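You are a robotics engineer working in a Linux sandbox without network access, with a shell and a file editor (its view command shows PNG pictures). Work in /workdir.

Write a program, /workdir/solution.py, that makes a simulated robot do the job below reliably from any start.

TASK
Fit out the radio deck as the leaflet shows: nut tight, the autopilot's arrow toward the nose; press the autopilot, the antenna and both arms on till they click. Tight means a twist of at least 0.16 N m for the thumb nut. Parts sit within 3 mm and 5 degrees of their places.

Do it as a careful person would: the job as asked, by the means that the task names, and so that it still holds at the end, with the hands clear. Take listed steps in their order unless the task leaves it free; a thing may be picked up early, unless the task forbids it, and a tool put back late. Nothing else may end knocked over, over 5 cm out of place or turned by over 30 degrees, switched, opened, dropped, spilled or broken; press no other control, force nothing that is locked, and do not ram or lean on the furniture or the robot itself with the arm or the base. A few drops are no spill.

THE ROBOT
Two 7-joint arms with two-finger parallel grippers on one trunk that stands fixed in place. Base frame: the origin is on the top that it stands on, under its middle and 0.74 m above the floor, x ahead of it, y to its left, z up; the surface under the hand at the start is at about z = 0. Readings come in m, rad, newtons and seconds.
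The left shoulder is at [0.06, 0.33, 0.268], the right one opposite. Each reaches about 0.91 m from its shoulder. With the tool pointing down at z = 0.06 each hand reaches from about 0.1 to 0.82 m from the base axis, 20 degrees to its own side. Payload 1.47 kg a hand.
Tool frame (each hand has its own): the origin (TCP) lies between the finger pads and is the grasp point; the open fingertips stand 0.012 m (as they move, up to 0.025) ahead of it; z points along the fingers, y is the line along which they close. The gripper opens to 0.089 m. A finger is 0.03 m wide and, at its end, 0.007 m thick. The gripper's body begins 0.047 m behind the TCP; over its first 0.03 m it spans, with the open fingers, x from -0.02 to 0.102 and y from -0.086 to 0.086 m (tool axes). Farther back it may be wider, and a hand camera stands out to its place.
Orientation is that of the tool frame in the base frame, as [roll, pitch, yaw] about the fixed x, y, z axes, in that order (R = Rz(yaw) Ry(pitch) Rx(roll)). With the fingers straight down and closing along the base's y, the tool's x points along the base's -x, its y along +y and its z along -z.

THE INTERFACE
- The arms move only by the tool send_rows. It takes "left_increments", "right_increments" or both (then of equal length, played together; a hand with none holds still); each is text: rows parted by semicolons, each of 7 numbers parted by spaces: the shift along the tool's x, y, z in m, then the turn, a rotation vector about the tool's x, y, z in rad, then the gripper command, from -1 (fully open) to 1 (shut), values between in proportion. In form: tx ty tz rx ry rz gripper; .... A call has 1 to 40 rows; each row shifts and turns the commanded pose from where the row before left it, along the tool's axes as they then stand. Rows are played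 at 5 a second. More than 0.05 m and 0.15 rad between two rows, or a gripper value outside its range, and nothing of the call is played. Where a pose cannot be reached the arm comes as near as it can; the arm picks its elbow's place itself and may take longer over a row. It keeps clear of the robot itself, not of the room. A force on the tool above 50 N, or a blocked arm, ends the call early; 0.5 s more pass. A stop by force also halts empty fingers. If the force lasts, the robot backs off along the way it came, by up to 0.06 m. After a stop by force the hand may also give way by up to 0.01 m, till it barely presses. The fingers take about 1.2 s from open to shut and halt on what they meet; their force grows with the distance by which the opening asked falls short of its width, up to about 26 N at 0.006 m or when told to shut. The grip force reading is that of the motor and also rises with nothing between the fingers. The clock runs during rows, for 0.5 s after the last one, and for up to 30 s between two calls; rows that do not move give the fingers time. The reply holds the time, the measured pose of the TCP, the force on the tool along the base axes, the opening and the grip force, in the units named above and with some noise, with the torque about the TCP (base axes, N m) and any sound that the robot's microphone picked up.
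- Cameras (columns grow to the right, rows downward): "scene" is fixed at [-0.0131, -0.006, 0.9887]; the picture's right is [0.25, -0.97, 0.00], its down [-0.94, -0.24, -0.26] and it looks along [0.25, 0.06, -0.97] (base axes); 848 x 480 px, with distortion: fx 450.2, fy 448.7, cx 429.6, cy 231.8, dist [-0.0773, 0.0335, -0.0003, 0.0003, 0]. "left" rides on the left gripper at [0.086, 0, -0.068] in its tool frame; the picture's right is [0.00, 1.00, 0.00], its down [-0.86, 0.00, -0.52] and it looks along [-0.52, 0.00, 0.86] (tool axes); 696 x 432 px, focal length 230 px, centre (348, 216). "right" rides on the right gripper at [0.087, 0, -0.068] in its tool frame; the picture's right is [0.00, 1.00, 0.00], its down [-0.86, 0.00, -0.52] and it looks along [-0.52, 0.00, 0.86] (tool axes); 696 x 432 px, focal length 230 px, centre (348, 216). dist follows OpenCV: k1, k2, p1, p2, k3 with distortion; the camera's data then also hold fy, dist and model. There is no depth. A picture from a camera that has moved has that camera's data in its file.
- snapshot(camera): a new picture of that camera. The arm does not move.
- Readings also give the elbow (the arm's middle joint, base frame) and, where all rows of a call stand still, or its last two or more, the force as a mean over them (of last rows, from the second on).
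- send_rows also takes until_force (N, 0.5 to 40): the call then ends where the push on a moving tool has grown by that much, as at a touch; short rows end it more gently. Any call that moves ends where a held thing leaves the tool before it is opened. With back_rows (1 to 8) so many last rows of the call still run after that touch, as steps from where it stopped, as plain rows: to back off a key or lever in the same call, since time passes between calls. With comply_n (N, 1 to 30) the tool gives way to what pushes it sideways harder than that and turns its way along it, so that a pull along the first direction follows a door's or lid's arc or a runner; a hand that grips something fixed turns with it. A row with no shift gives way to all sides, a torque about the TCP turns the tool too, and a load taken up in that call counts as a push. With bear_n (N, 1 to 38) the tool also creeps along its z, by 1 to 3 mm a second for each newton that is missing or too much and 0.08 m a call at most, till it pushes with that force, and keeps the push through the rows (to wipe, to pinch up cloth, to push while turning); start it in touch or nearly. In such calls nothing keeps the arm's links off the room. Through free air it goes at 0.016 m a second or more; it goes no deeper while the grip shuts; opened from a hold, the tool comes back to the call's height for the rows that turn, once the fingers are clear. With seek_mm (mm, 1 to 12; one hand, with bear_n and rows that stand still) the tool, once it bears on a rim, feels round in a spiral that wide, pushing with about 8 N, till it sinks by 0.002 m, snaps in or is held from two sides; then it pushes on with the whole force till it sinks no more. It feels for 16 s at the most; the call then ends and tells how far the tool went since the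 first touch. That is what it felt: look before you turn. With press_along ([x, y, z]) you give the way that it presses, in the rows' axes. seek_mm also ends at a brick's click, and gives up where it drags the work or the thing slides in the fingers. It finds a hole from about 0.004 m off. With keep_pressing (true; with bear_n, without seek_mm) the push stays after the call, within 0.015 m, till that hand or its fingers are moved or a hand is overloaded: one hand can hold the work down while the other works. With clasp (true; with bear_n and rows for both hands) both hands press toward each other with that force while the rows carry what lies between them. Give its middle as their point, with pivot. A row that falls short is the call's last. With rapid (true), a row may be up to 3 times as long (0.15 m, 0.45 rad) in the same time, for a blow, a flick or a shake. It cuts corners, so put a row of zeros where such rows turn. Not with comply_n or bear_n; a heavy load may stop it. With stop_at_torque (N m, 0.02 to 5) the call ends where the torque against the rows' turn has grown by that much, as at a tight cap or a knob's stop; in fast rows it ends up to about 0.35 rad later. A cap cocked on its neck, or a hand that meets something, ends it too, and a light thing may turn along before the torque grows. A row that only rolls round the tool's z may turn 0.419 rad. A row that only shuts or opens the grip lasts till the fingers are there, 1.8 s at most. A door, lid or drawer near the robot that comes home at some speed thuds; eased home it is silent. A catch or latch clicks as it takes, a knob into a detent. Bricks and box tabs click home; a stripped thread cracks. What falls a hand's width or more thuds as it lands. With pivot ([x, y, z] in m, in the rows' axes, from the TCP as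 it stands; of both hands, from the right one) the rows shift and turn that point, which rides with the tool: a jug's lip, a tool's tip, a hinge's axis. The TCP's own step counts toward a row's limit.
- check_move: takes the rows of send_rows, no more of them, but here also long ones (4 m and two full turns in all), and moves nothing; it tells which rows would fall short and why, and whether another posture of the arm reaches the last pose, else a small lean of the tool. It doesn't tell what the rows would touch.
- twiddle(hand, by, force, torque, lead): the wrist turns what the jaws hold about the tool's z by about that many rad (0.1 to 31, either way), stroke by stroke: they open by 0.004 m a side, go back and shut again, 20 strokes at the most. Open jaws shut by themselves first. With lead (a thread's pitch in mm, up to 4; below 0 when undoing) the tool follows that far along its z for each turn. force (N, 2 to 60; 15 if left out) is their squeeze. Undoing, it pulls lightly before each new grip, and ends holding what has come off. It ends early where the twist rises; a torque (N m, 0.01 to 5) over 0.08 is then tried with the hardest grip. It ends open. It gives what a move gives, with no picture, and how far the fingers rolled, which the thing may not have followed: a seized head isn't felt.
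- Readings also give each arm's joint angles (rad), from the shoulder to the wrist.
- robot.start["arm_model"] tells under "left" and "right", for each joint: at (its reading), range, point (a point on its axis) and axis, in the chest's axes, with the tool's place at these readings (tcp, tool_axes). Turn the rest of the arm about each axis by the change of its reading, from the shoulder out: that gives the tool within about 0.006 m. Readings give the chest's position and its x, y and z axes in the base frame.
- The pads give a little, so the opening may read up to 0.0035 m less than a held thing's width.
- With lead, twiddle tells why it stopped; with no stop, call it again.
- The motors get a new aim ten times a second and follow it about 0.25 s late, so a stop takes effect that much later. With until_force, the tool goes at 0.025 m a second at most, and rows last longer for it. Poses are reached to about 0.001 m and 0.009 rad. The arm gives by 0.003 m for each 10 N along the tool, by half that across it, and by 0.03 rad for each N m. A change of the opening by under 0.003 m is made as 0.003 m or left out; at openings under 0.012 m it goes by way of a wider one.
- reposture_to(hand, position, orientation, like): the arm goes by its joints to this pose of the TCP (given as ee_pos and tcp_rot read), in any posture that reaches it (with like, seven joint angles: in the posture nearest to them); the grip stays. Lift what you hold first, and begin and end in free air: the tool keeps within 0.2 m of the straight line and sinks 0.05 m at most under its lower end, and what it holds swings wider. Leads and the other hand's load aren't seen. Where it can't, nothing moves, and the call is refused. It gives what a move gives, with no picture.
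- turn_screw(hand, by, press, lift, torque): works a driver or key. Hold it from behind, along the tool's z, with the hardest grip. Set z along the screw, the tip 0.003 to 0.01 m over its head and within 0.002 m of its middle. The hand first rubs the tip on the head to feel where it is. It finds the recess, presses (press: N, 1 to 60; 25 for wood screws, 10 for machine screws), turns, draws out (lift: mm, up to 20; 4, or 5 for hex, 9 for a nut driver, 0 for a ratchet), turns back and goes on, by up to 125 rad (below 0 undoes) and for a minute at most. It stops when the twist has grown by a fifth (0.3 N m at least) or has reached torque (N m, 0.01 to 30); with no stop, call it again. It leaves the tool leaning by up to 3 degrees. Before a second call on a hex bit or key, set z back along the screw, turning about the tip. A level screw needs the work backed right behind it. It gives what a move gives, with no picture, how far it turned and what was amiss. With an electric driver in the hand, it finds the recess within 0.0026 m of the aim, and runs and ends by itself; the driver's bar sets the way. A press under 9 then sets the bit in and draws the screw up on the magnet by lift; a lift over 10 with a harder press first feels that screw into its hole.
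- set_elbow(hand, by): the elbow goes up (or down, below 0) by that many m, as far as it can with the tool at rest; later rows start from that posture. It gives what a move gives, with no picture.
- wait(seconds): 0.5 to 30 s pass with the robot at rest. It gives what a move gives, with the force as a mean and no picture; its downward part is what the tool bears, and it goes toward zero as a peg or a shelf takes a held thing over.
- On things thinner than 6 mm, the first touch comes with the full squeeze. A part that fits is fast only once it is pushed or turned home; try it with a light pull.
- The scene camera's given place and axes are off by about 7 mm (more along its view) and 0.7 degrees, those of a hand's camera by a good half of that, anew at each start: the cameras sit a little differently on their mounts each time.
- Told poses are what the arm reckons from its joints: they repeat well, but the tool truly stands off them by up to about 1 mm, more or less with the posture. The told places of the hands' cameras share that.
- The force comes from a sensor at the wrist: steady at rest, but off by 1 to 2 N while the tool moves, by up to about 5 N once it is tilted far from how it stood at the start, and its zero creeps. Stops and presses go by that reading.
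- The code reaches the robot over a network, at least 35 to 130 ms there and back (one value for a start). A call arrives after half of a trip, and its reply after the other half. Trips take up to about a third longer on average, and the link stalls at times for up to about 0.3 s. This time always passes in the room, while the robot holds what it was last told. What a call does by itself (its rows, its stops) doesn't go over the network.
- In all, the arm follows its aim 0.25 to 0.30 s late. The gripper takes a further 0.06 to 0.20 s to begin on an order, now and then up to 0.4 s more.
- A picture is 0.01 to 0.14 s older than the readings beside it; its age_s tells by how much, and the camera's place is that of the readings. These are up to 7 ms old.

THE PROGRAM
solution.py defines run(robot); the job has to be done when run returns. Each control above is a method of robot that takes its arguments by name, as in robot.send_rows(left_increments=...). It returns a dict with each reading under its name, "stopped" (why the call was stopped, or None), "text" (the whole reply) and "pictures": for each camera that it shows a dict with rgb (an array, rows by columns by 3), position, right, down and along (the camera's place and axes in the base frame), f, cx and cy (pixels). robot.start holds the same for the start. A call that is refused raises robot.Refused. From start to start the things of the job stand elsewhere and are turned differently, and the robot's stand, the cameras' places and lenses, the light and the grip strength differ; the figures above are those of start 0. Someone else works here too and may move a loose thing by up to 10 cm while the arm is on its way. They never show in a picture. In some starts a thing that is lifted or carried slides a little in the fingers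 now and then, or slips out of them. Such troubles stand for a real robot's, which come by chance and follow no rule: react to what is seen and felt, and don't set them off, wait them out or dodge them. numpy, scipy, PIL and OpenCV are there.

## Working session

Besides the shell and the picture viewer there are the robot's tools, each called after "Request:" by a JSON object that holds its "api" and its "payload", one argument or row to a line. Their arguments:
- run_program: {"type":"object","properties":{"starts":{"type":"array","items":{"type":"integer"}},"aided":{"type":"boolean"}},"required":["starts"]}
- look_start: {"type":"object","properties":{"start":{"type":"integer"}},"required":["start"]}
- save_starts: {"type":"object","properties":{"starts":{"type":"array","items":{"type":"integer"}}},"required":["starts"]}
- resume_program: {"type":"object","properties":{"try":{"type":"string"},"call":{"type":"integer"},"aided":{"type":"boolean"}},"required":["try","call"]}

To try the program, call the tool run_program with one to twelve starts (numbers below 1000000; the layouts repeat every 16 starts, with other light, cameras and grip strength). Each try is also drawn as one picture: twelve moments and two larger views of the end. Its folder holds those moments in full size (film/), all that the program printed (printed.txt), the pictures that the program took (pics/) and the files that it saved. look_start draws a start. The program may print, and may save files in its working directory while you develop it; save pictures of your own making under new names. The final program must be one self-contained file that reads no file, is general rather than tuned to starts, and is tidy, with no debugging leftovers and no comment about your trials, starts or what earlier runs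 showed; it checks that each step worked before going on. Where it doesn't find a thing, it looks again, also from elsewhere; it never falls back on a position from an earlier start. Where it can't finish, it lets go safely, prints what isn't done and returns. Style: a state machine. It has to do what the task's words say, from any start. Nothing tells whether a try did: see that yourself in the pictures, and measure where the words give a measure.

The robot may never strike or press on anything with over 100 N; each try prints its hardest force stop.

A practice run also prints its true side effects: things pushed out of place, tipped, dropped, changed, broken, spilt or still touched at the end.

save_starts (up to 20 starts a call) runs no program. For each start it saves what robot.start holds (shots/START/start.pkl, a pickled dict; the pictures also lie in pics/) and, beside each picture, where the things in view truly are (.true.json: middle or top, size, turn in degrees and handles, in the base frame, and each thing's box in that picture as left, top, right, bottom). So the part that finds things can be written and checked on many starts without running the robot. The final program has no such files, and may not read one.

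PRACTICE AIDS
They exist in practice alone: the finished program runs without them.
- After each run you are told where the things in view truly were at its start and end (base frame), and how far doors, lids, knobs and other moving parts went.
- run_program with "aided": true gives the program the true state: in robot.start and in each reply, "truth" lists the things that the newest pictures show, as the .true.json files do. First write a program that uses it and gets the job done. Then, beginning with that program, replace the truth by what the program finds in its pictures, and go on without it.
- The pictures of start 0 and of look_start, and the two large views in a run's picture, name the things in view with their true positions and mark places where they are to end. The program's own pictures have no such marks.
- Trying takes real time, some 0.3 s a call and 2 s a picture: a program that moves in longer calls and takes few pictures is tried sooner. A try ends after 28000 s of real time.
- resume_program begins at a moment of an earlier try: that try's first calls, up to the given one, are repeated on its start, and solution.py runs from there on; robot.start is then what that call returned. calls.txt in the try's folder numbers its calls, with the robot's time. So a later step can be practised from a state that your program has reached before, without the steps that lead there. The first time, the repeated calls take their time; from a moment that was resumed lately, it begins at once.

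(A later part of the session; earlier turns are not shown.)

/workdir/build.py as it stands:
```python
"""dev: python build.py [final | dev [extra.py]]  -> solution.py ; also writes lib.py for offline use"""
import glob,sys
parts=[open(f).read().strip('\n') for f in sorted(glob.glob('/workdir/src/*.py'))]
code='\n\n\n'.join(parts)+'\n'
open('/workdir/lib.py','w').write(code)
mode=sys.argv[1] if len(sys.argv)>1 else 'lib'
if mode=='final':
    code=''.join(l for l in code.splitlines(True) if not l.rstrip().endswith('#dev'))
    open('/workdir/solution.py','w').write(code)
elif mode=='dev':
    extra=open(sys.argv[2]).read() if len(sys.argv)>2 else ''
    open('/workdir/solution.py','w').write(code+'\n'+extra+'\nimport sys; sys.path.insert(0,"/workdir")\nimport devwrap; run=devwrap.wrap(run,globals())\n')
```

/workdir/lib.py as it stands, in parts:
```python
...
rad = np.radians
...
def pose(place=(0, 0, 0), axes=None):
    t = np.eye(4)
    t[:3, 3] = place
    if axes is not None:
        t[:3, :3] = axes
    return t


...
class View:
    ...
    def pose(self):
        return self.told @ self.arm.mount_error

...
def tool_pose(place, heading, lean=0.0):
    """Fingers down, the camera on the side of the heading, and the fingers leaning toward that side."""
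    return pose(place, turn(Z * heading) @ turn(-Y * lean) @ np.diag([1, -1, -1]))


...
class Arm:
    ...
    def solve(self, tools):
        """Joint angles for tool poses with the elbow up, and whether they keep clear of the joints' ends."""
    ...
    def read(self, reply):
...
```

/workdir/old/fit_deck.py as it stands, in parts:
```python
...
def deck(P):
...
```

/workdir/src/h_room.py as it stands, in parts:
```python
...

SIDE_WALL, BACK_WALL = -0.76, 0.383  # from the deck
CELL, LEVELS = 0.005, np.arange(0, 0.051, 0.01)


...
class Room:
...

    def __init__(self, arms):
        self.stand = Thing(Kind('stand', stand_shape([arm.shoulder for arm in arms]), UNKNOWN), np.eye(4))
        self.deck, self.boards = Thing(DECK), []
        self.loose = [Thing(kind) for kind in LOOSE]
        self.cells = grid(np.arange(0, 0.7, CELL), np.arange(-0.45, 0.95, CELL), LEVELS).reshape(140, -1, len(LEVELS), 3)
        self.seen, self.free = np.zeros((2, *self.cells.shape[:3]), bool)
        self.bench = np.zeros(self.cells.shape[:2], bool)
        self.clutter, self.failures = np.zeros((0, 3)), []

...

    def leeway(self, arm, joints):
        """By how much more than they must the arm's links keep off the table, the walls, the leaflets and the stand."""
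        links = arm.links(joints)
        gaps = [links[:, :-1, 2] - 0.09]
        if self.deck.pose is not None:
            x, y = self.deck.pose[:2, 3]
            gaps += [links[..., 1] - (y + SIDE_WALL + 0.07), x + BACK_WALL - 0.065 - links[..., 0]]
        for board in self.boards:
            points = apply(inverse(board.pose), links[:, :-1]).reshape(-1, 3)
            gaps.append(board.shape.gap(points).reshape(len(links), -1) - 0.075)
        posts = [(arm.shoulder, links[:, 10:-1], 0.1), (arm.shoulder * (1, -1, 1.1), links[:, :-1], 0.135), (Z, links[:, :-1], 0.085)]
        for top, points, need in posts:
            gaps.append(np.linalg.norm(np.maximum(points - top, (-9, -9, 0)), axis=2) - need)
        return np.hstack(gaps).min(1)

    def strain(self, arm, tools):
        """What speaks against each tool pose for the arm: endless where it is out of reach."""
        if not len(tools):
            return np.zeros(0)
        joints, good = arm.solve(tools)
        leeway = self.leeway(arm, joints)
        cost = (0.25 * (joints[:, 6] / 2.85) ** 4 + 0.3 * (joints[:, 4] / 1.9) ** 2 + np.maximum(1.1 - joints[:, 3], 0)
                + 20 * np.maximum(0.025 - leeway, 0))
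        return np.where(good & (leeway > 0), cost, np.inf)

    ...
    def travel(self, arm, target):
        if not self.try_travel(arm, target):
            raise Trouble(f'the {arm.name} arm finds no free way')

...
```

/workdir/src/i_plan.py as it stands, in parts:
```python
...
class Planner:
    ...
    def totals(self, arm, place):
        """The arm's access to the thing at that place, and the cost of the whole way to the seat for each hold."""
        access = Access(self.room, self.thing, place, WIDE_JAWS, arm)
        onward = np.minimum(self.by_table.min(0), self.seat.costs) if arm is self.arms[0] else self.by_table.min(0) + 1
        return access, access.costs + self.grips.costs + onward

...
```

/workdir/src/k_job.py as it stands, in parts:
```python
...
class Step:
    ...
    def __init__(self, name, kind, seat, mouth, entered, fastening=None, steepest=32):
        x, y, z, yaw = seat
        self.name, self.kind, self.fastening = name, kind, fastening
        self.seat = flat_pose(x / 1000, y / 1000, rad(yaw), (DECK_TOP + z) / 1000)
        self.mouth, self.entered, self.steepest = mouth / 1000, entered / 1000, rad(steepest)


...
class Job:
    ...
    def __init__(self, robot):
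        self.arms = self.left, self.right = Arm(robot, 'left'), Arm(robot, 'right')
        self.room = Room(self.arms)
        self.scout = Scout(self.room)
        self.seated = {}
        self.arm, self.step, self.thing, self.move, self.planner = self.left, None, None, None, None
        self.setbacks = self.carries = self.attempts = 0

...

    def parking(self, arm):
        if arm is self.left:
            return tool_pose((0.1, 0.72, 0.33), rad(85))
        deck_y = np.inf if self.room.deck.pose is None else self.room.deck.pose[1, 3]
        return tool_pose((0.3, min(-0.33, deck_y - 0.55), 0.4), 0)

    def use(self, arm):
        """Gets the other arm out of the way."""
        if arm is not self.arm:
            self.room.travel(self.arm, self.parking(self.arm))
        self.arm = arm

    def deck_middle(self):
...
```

View /workdir/view/p.png

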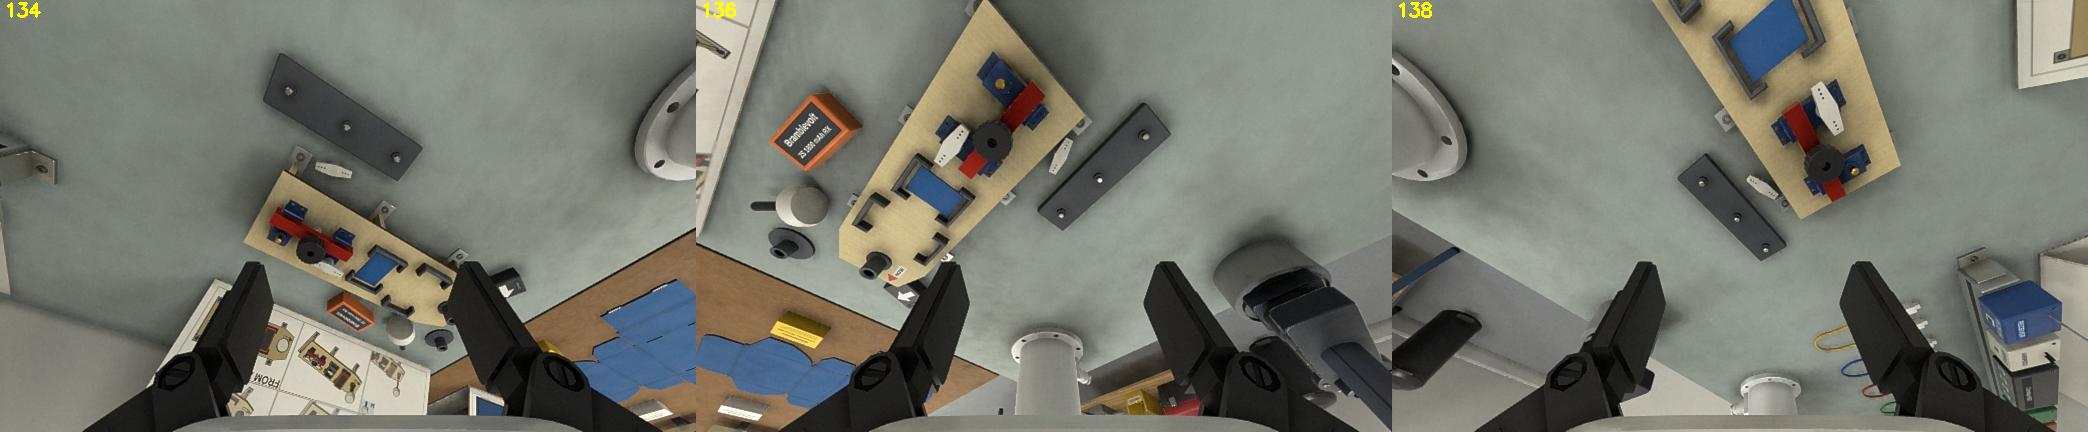

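```bash
cd /workdir; cat > /tmp/a.py <<'E'
import cv2,numpy as np
ims=[cv2.imread(f'shots/{s}/pics/000_scene.png') for s in (0,1)]
cv2.imwrite('view/p.png',np.hstack(ims))
E
./py /tmp/a.py; ./py dev/t_plan.py 1,3,8,9,11 2>&1 | cut -c1-230
```

```text
START 1 8674
  front servo    0.7s l c9.9 w20 tilt30>30 tip[ 8.  0. 10.] sp6.0/6.0 via [0.18 0.07] up1.0 | l c1.9 w20 tilt0>0 tip[ 6.  0. 28.] sp6.0/3.0
  rear servo arm 0.5s r c8.4 w12 tilt0>0 tip[0. 0. 2.] sp6.0/6.0 via [0.34 0.13] up1.0 | l c1.2 w12 tilt0>0 tip[3. 0. 6.] sp6.0/3.0
  autopilot      0.2s l c3.8 w36 tilt0>0 tip[19.  0.  5.] sp2.5/3.0 out[ 6. 15.  2.]
  antenna        1.8s l c9.0 w42 tilt0>20 tip[-3.  0. 50.] sp6.0/6.0 via [0.27 0.55] up0.3 | l c2.8 w42 tilt25>45 tip[-4.  0. 46.] sp6.0/3.0
START 3 14838
  rear servo arm 0.5s r c8.9 w12 tilt0>0 tip[3. 0. 2.] sp6.0/6.0 via [0.12 0.05] up1.0 | l c1.1 w12 tilt0>0 tip[3. 0. 6.] sp6.0/3.0
  antenna        1.7s l c8.9 w42 tilt15>5 tip[ 3.  0. 49.] sp6.0/6.0 via [0.19 0.03] up0.3 | l c2.7 w42 tilt40>30 tip[-0.  0. 44.] sp6.0/3.0
START 8 11973
  rear servo arm 0.5s r c8.4 w12 tilt0>0 tip[0. 0. 2.] sp6.0/6.0 via [0.16 0.05] up1.0 | l c1.1 w12 tilt0>0 tip[3. 0. 6.] sp6.0/3.0
  autopilot      0.4s l c3.8 w36 tilt15>15 tip[20.  0.  9.] sp6.0/3.0 out[-11.  11.   2.]
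START 9 12611
  thumb nut      1.1s l c6.7 w25 tilt15>15 tip[-2.  0.  9.] sp6.0/6.0 via [0.22 0.09] up1.0 | l c0.0 w25 tilt0>0 tip[0. 0. 8.] sp6.0/3.0
  front servo ar 0.5s r c8.5 w12 tilt0>0 tip[0. 0. 2.] sp6.0/6.0 via [0.22 0.09] up1.0 | l c1.1 w12 tilt0>0 tip[-3.  0.  6.] sp6.0/3.0
  rear servo arm 0.5s r c8.4 w12 tilt0>0 tip[0. 0. 2.] sp6.0/6.0 via [0.24 0.09] up1.0 | l c1.1 w12 tilt0>0 tip[3. 0. 6.] sp6.0/3.0
  battery        0.2s l c2.5 w70 tilt0>0 tip[ 0. 11.  9.] sp6.0/3.0 out[ 6. 15.  2.]
START 11 9196
  rear servo     0.1s l c5.9 w20 tilt15>15 tip[15.  0. 35.] sp2.5/3.0
  thumb nut      1.0s r c7.8 w25 tilt15>15 tip[2. 0. 9.] sp6.0/6.0 via [0.28 0.15] up1.0 | l c0.0 w25 tilt0>0 tip[0. 0. 8.] sp6.0/3.0
  front servo ar 0.4s r c8.5 w12 tilt0>0 tip[0. 0. 2.] sp6.0/6.0 via [0.28 0.15] up1.0 | l c1.2 w12 tilt0>0 tip[3. 0. 6.] sp6.0/3.0
  rear servo arm 0.4s l c8.6 w12 tilt15>15 tip[-3.  0.  6.] sp6.0/6.0 via [0.28 0.15] up1.0 | l c1.1 w12 tilt0>0 tip[3. 0. 6.] sp6.0/3.0
  antenna        1.4s l c10.1 w42 tilt15>35 tip[ 3.  0. 51.] sp6.0/6.0 via [0.08 0.61] up0.3 | l c2.8 w42 tilt25>45 tip[-4.  0. 46.] sp6.0/3.0
```

View /workdir/view/p.png

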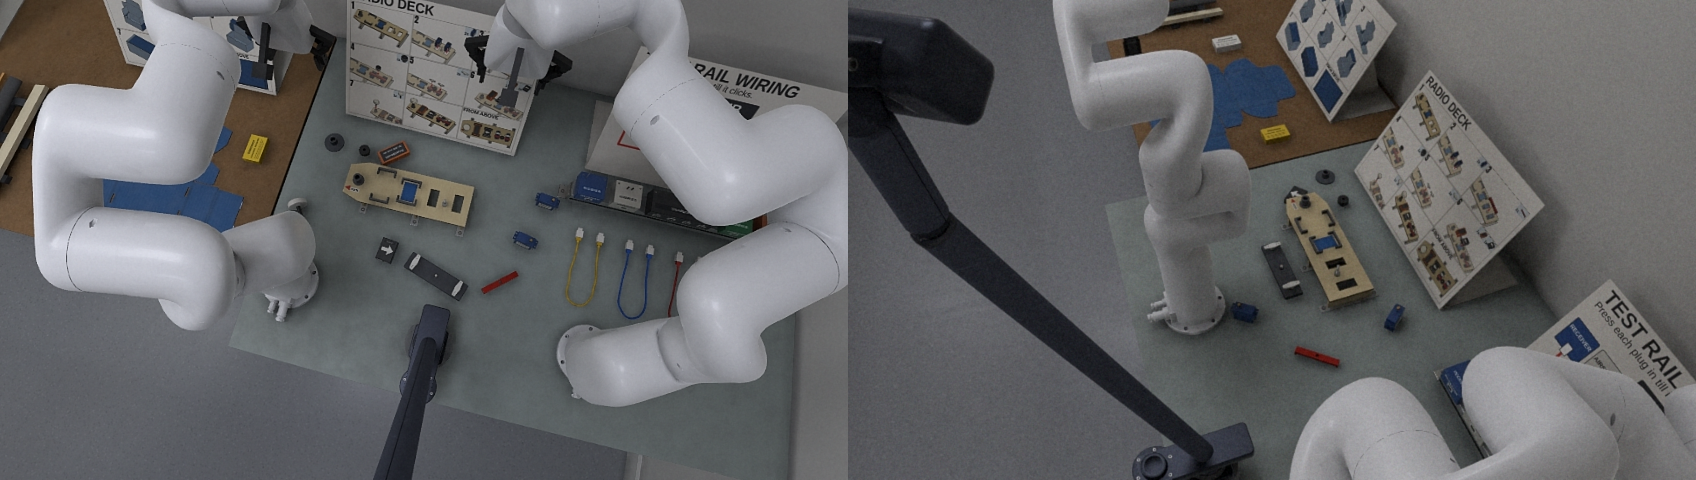

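```bash
cd /workdir; python3 - <<'E'
import re
p='src/h_room.py'; s=open(p).read()
s=s.replace("""    def __init__(self, arms):
        self.stand =""","""    def __init__(self, arms):
        self.arms = arms
        self.stand =""")
s=s.replace('''    def leeway(self, arm, joints):
        """By how much more than they must the arm's links keep off the table, the walls, the leaflets and the stand."""
        links = arm.links(joints)
''','''    def parking(self, arm):
        """Where an arm waits while the other works."""
        if arm is self.arms[0]:
            return tool_pose((0.12, 0.87, 0.33), rad(85))
        deck_y = np.inf if self.deck.pose is None else self.deck.pose[1, 3]
        return tool_pose((0.3, min(-0.33, deck_y - 0.55), 0.4), 0)

    def leeway(self, arm, joints):
        """By how much more than they must the arm's links keep off the table, the walls, the leaflets and the robot."""
        links, other = arm.links(joints), self.arms[arm is self.arms[0]]
        parked = other.links(other.solve(self.parking(other))[0])[0]
''')
s=s.replace('''        gaps = [links[:, :-1, 2] - 0.09]
''','''        gaps = [links[:, :-1, 2] - 0.09, np.linalg.norm(links[:, :, None] - parked, axis=3).min(2) - ARMS_APART]
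''')
s=s.replace('''        posts = [(arm.shoulder, links[:, 10:-1], 0.1), (arm.shoulder * (1, -1, 1.1), links[:, :-1], 0.135), (Z, links[:, :-1], 0.085)]
''','''        posts = [(arm.shoulder, links[:, 10:-1], 0.12), (other.shoulder, links, ARMS_APART), (Z, links[:, :-1], 0.085)]
''')
s=s.replace('''                + 20 * np.maximum(0.025 - leeway, 0))''','''                + np.maximum(-0.9 - joints[:, 1], 0) + 25 * np.maximum(0.03 - leeway, 0))''')
s=s.replace("SIDE_WALL, BACK_WALL = -0.76, 0.383  # from the deck\n","SIDE_WALL, BACK_WALL = -0.76, 0.383  # from the deck\nARMS_APART = 0.18\n")
open(p,'w').write(s)
p='src/k_job.py'; s=open(p).read()
s=re.sub(r"    def parking\(self, arm\):.*?\n\n(    def use)",r"\1",s,flags=re.S)
s=s.replace("self.parking(","self.room.parking(").replace("room.travel(self.right, self.room.parking(self.right))\n        views","room.travel(self.right, room.parking(self.right))\n        views")
open(p,'w').write(s)
p='src/i_plan.py'; s=open(p).read()
s=s.replace("self.by_table.min(0) + 1\n","self.by_table.min(0) + 2\n")
open(p,'w').write(s)
E
./py build.py; ./py dev/t_plan.py 0,1,2,3,4,5,6,7,8,9,11,13 2>&1 | cut -c1-200
```

```text
START 0 14825
  antenna        1.3s l c6.2 w42 tilt47>45 tip[-1.  0. 42.] sp6.0/3.0
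START 1 8674
  front servo    0.6s l c9.9 w20 tilt30>30 tip[ 8.  0. 10.] sp6.0/6.0 via [0.18 0.07] up1.0 | l c1.9 w20 tilt0>0 tip[ 6.  0. 28.] sp6.0/3.0
  rear servo arm 0.7s l c9.7 w36 tilt15>15 tip[ 0. -1.  6.] sp6.0/6.0 via [0.34 0.13] up1.0 | l c1.2 w12 tilt0>0 tip[3. 0. 6.] sp6.0/3.0
  autopilot      0.2s l c3.8 w36 tilt0>0 tip[19.  0.  5.] sp2.5/3.0 out[ 6. 15.  2.]
  antenna        2.0s l c9.0 w42 tilt0>20 tip[-3.  0. 50.] sp6.0/6.0 via [0.27 0.55] up0.3 | l c2.8 w42 tilt25>45 tip[-4.  0. 46.] sp6.0/3.0
START 2 12874
  autopilot      0.1s l c1.8 w50 tilt0>0 tip[ 0. -3.  5.] sp6.0/3.0 out[-3.  7.  2.]
  antenna        1.6s l c8.9 w42 tilt15>5 tip[-3.  0. 49.] sp6.0/6.0 via [ 0.23 -0.07] up0.3 | l c3.0 w42 tilt25>45 tip[-4.  0. 46.] sp6.0/3.0
START 3 14838
  rear servo arm 0.6s l c11.3 w36 tilt30>30 tip[ 0.  6. 10.] sp6.0/6.0 via [0.12 0.05] up1.0 | l c1.2 w12 tilt0>0 tip[3. 0. 6.] sp6.0/3.0
  antenna        1.6s l c8.9 w42 tilt15>5 tip[ 3.  0. 49.] sp6.0/6.0 via [0.19 0.03] up0.3 | l c2.7 w42 tilt40>30 tip[-0.  0. 44.] sp6.0/3.0
START 4 13783
  thumb nut      2.6s l c15.0 w25 tilt0>30 tip[-3.  0. 14.] sp6.0/6.0 via [0.42 0.18] up0.5 | l c8.1 w25 tilt30>30 tip[-2.  0. 11.] sp6.0/6.0 via [0.42 0.17] up1.0 | l c0.0 w25 tilt0>0 tip[0. 0. 8.] s
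  antenna        4.9s l c9.0 w42 tilt0>20 tip[ 3.  0. 50.] sp6.0/6.0 via [0.5  0.38] up0.3 | l c3.7 w42 tilt25>45 tip[-1.  0. 42.] sp6.0/3.0
START 5 16022
  thumb nut      1.1s l c9.7 w25 tilt0>60 tip[-3.  0. 16.] sp6.0/6.0 via [ 0.14 -0.05] up1.0 | l c0.0 w25 tilt0>0 tip[0. 0. 8.] sp6.0/3.0
START 6 14734
  thumb nut      1.6s l c6.7 w25 tilt15>15 tip[-2.  0.  9.] sp6.0/6.0 via [0.18 0.01] up1.0 | l c0.0 w25 tilt0>0 tip[0. 0. 8.] sp6.0/3.0
  antenna        3.1s l c10.8 w14 tilt0>0 tip[ 7. -4. 51.] sp6.0/6.0 via [0.15 0.  ] up0.0 | l c4.2 w42 tilt45>45 tip[ 4.  0. 46.] sp6.0/3.0
START 7 13220
  thumb nut      1.5s l c6.7 w25 tilt15>15 tip[-2.  0.  9.] sp6.0/6.0 via [0.16 0.07] up1.0 | l c0.0 w25 tilt0>0 tip[0. 0. 8.] sp6.0/3.0
  antenna        1.0s l c6.1 w42 tilt47>45 tip[-1.  0. 42.] sp6.0/3.0
START 8 11973
  rear servo arm 0.8s r c9.4 w12 tilt0>0 tip[0. 0. 2.] sp6.0/6.0 via [0.16 0.05] up1.0 | l c1.1 w12 tilt0>0 tip[3. 0. 6.] sp6.0/3.0
  autopilot      0.6s l c3.8 w36 tilt15>15 tip[20.  0.  9.] sp6.0/3.0 out[-11.  11.   2.]
START 9 12611
  thumb nut      1.6s l c6.7 w25 tilt15>15 tip[-2.  0.  9.] sp6.0/6.0 via [0.22 0.09] up1.0 | l c0.0 w25 tilt0>0 tip[0. 0. 8.] sp6.0/3.0
  front servo ar 0.7s l c8.6 w12 tilt15>15 tip[-3.  0.  6.] sp6.0/6.0 via [0.22 0.09] up1.0 | l c1.1 w12 tilt0>0 tip[-3.  0.  6.] sp6.0/3.0
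  rear servo arm 0.8s l c8.6 w12 tilt15>15 tip[-3.  0.  6.] sp6.0/6.0 via [0.24 0.09] up1.0 | l c1.1 w12 tilt0>0 tip[3. 0. 6.] sp6.0/3.0
  battery        0.3s l c2.5 w70 tilt0>0 tip[ 0. 11.  9.] sp6.0/3.0 out[ 6. 15.  2.]
START 11 9196
  rear servo     0.1s l c5.9 w20 tilt15>15 tip[15.  0. 35.] sp2.5/3.0
  thumb nut      1.5s l c8.0 w25 tilt30>30 tip[ 3.  0. 10.] sp6.0/6.0 via [0.28 0.15] up1.0 | l c0.0 w25 tilt0>0 tip[0. 0. 8.] sp6.0/3.0
  front servo ar 0.7s l c9.7 w36 tilt15>15 tip[0. 1. 6.] sp6.0/6.0 via [0.28 0.15] up1.0 | l c1.2 w12 tilt0>0 tip[3. 0. 6.] sp6.0/3.0
  rear servo arm 0.7s l c8.6 w12 tilt15>15 tip[-3.  0.  6.] sp6.0/6.0 via [0.28 0.15] up1.0 | l c1.1 w12 tilt0>0 tip[3. 0. 6.] sp6.0/3.0
  antenna        2.0s l c10.1 w42 tilt15>35 tip[ 3.  0. 51.] sp6.0/6.0 via [0.08 0.61] up0.3 | l c2.8 w42 tilt25>45 tip[-4.  0. 46.] sp6.0/3.0
START 13 8280
  front servo    0.1s l c5.0 w20 tilt15>15 tip[15.  0. 31.] sp6.0/3.0
  clamp bar      0.2s l c5.2 w13 tilt15>15 tip[-4.  0. 12.] sp2.5/3.0
  thumb nut      1.4s l c6.7 w25 tilt15>15 tip[-2.  0.  9.] sp6.0/6.0 via [0.26 0.13] up1.0 | l c0.0 w25 tilt0>0 tip[0. 0. 8.] sp6.0/3.0
  front servo ar 0.7s l c8.7 w12 tilt15>15 tip[-3.  0.  6.] sp6.0/6.0 via [0.14 0.61] up1.0 | l c1.1 w12 tilt0>0 tip[3. 0. 6.] sp6.0/3.0
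  rear servo arm 0.7s l c8.7 w12 tilt15>15 tip[-3.  0.  6.] sp6.0/6.0 via [0.26 0.13] up1.0 | l c1.1 w12 tilt0>0 tip[3. 0. 6.] sp6.0/3.0
  antenna        2.2s l c9.1 w42 tilt0>20 tip[ 3.  0. 47.] sp6.0/6.0 via [0.44 0.12] up0.3 | l c2.8 w42 tilt25>45 tip[ 4.  0. 46.] sp6.0/3.0
```

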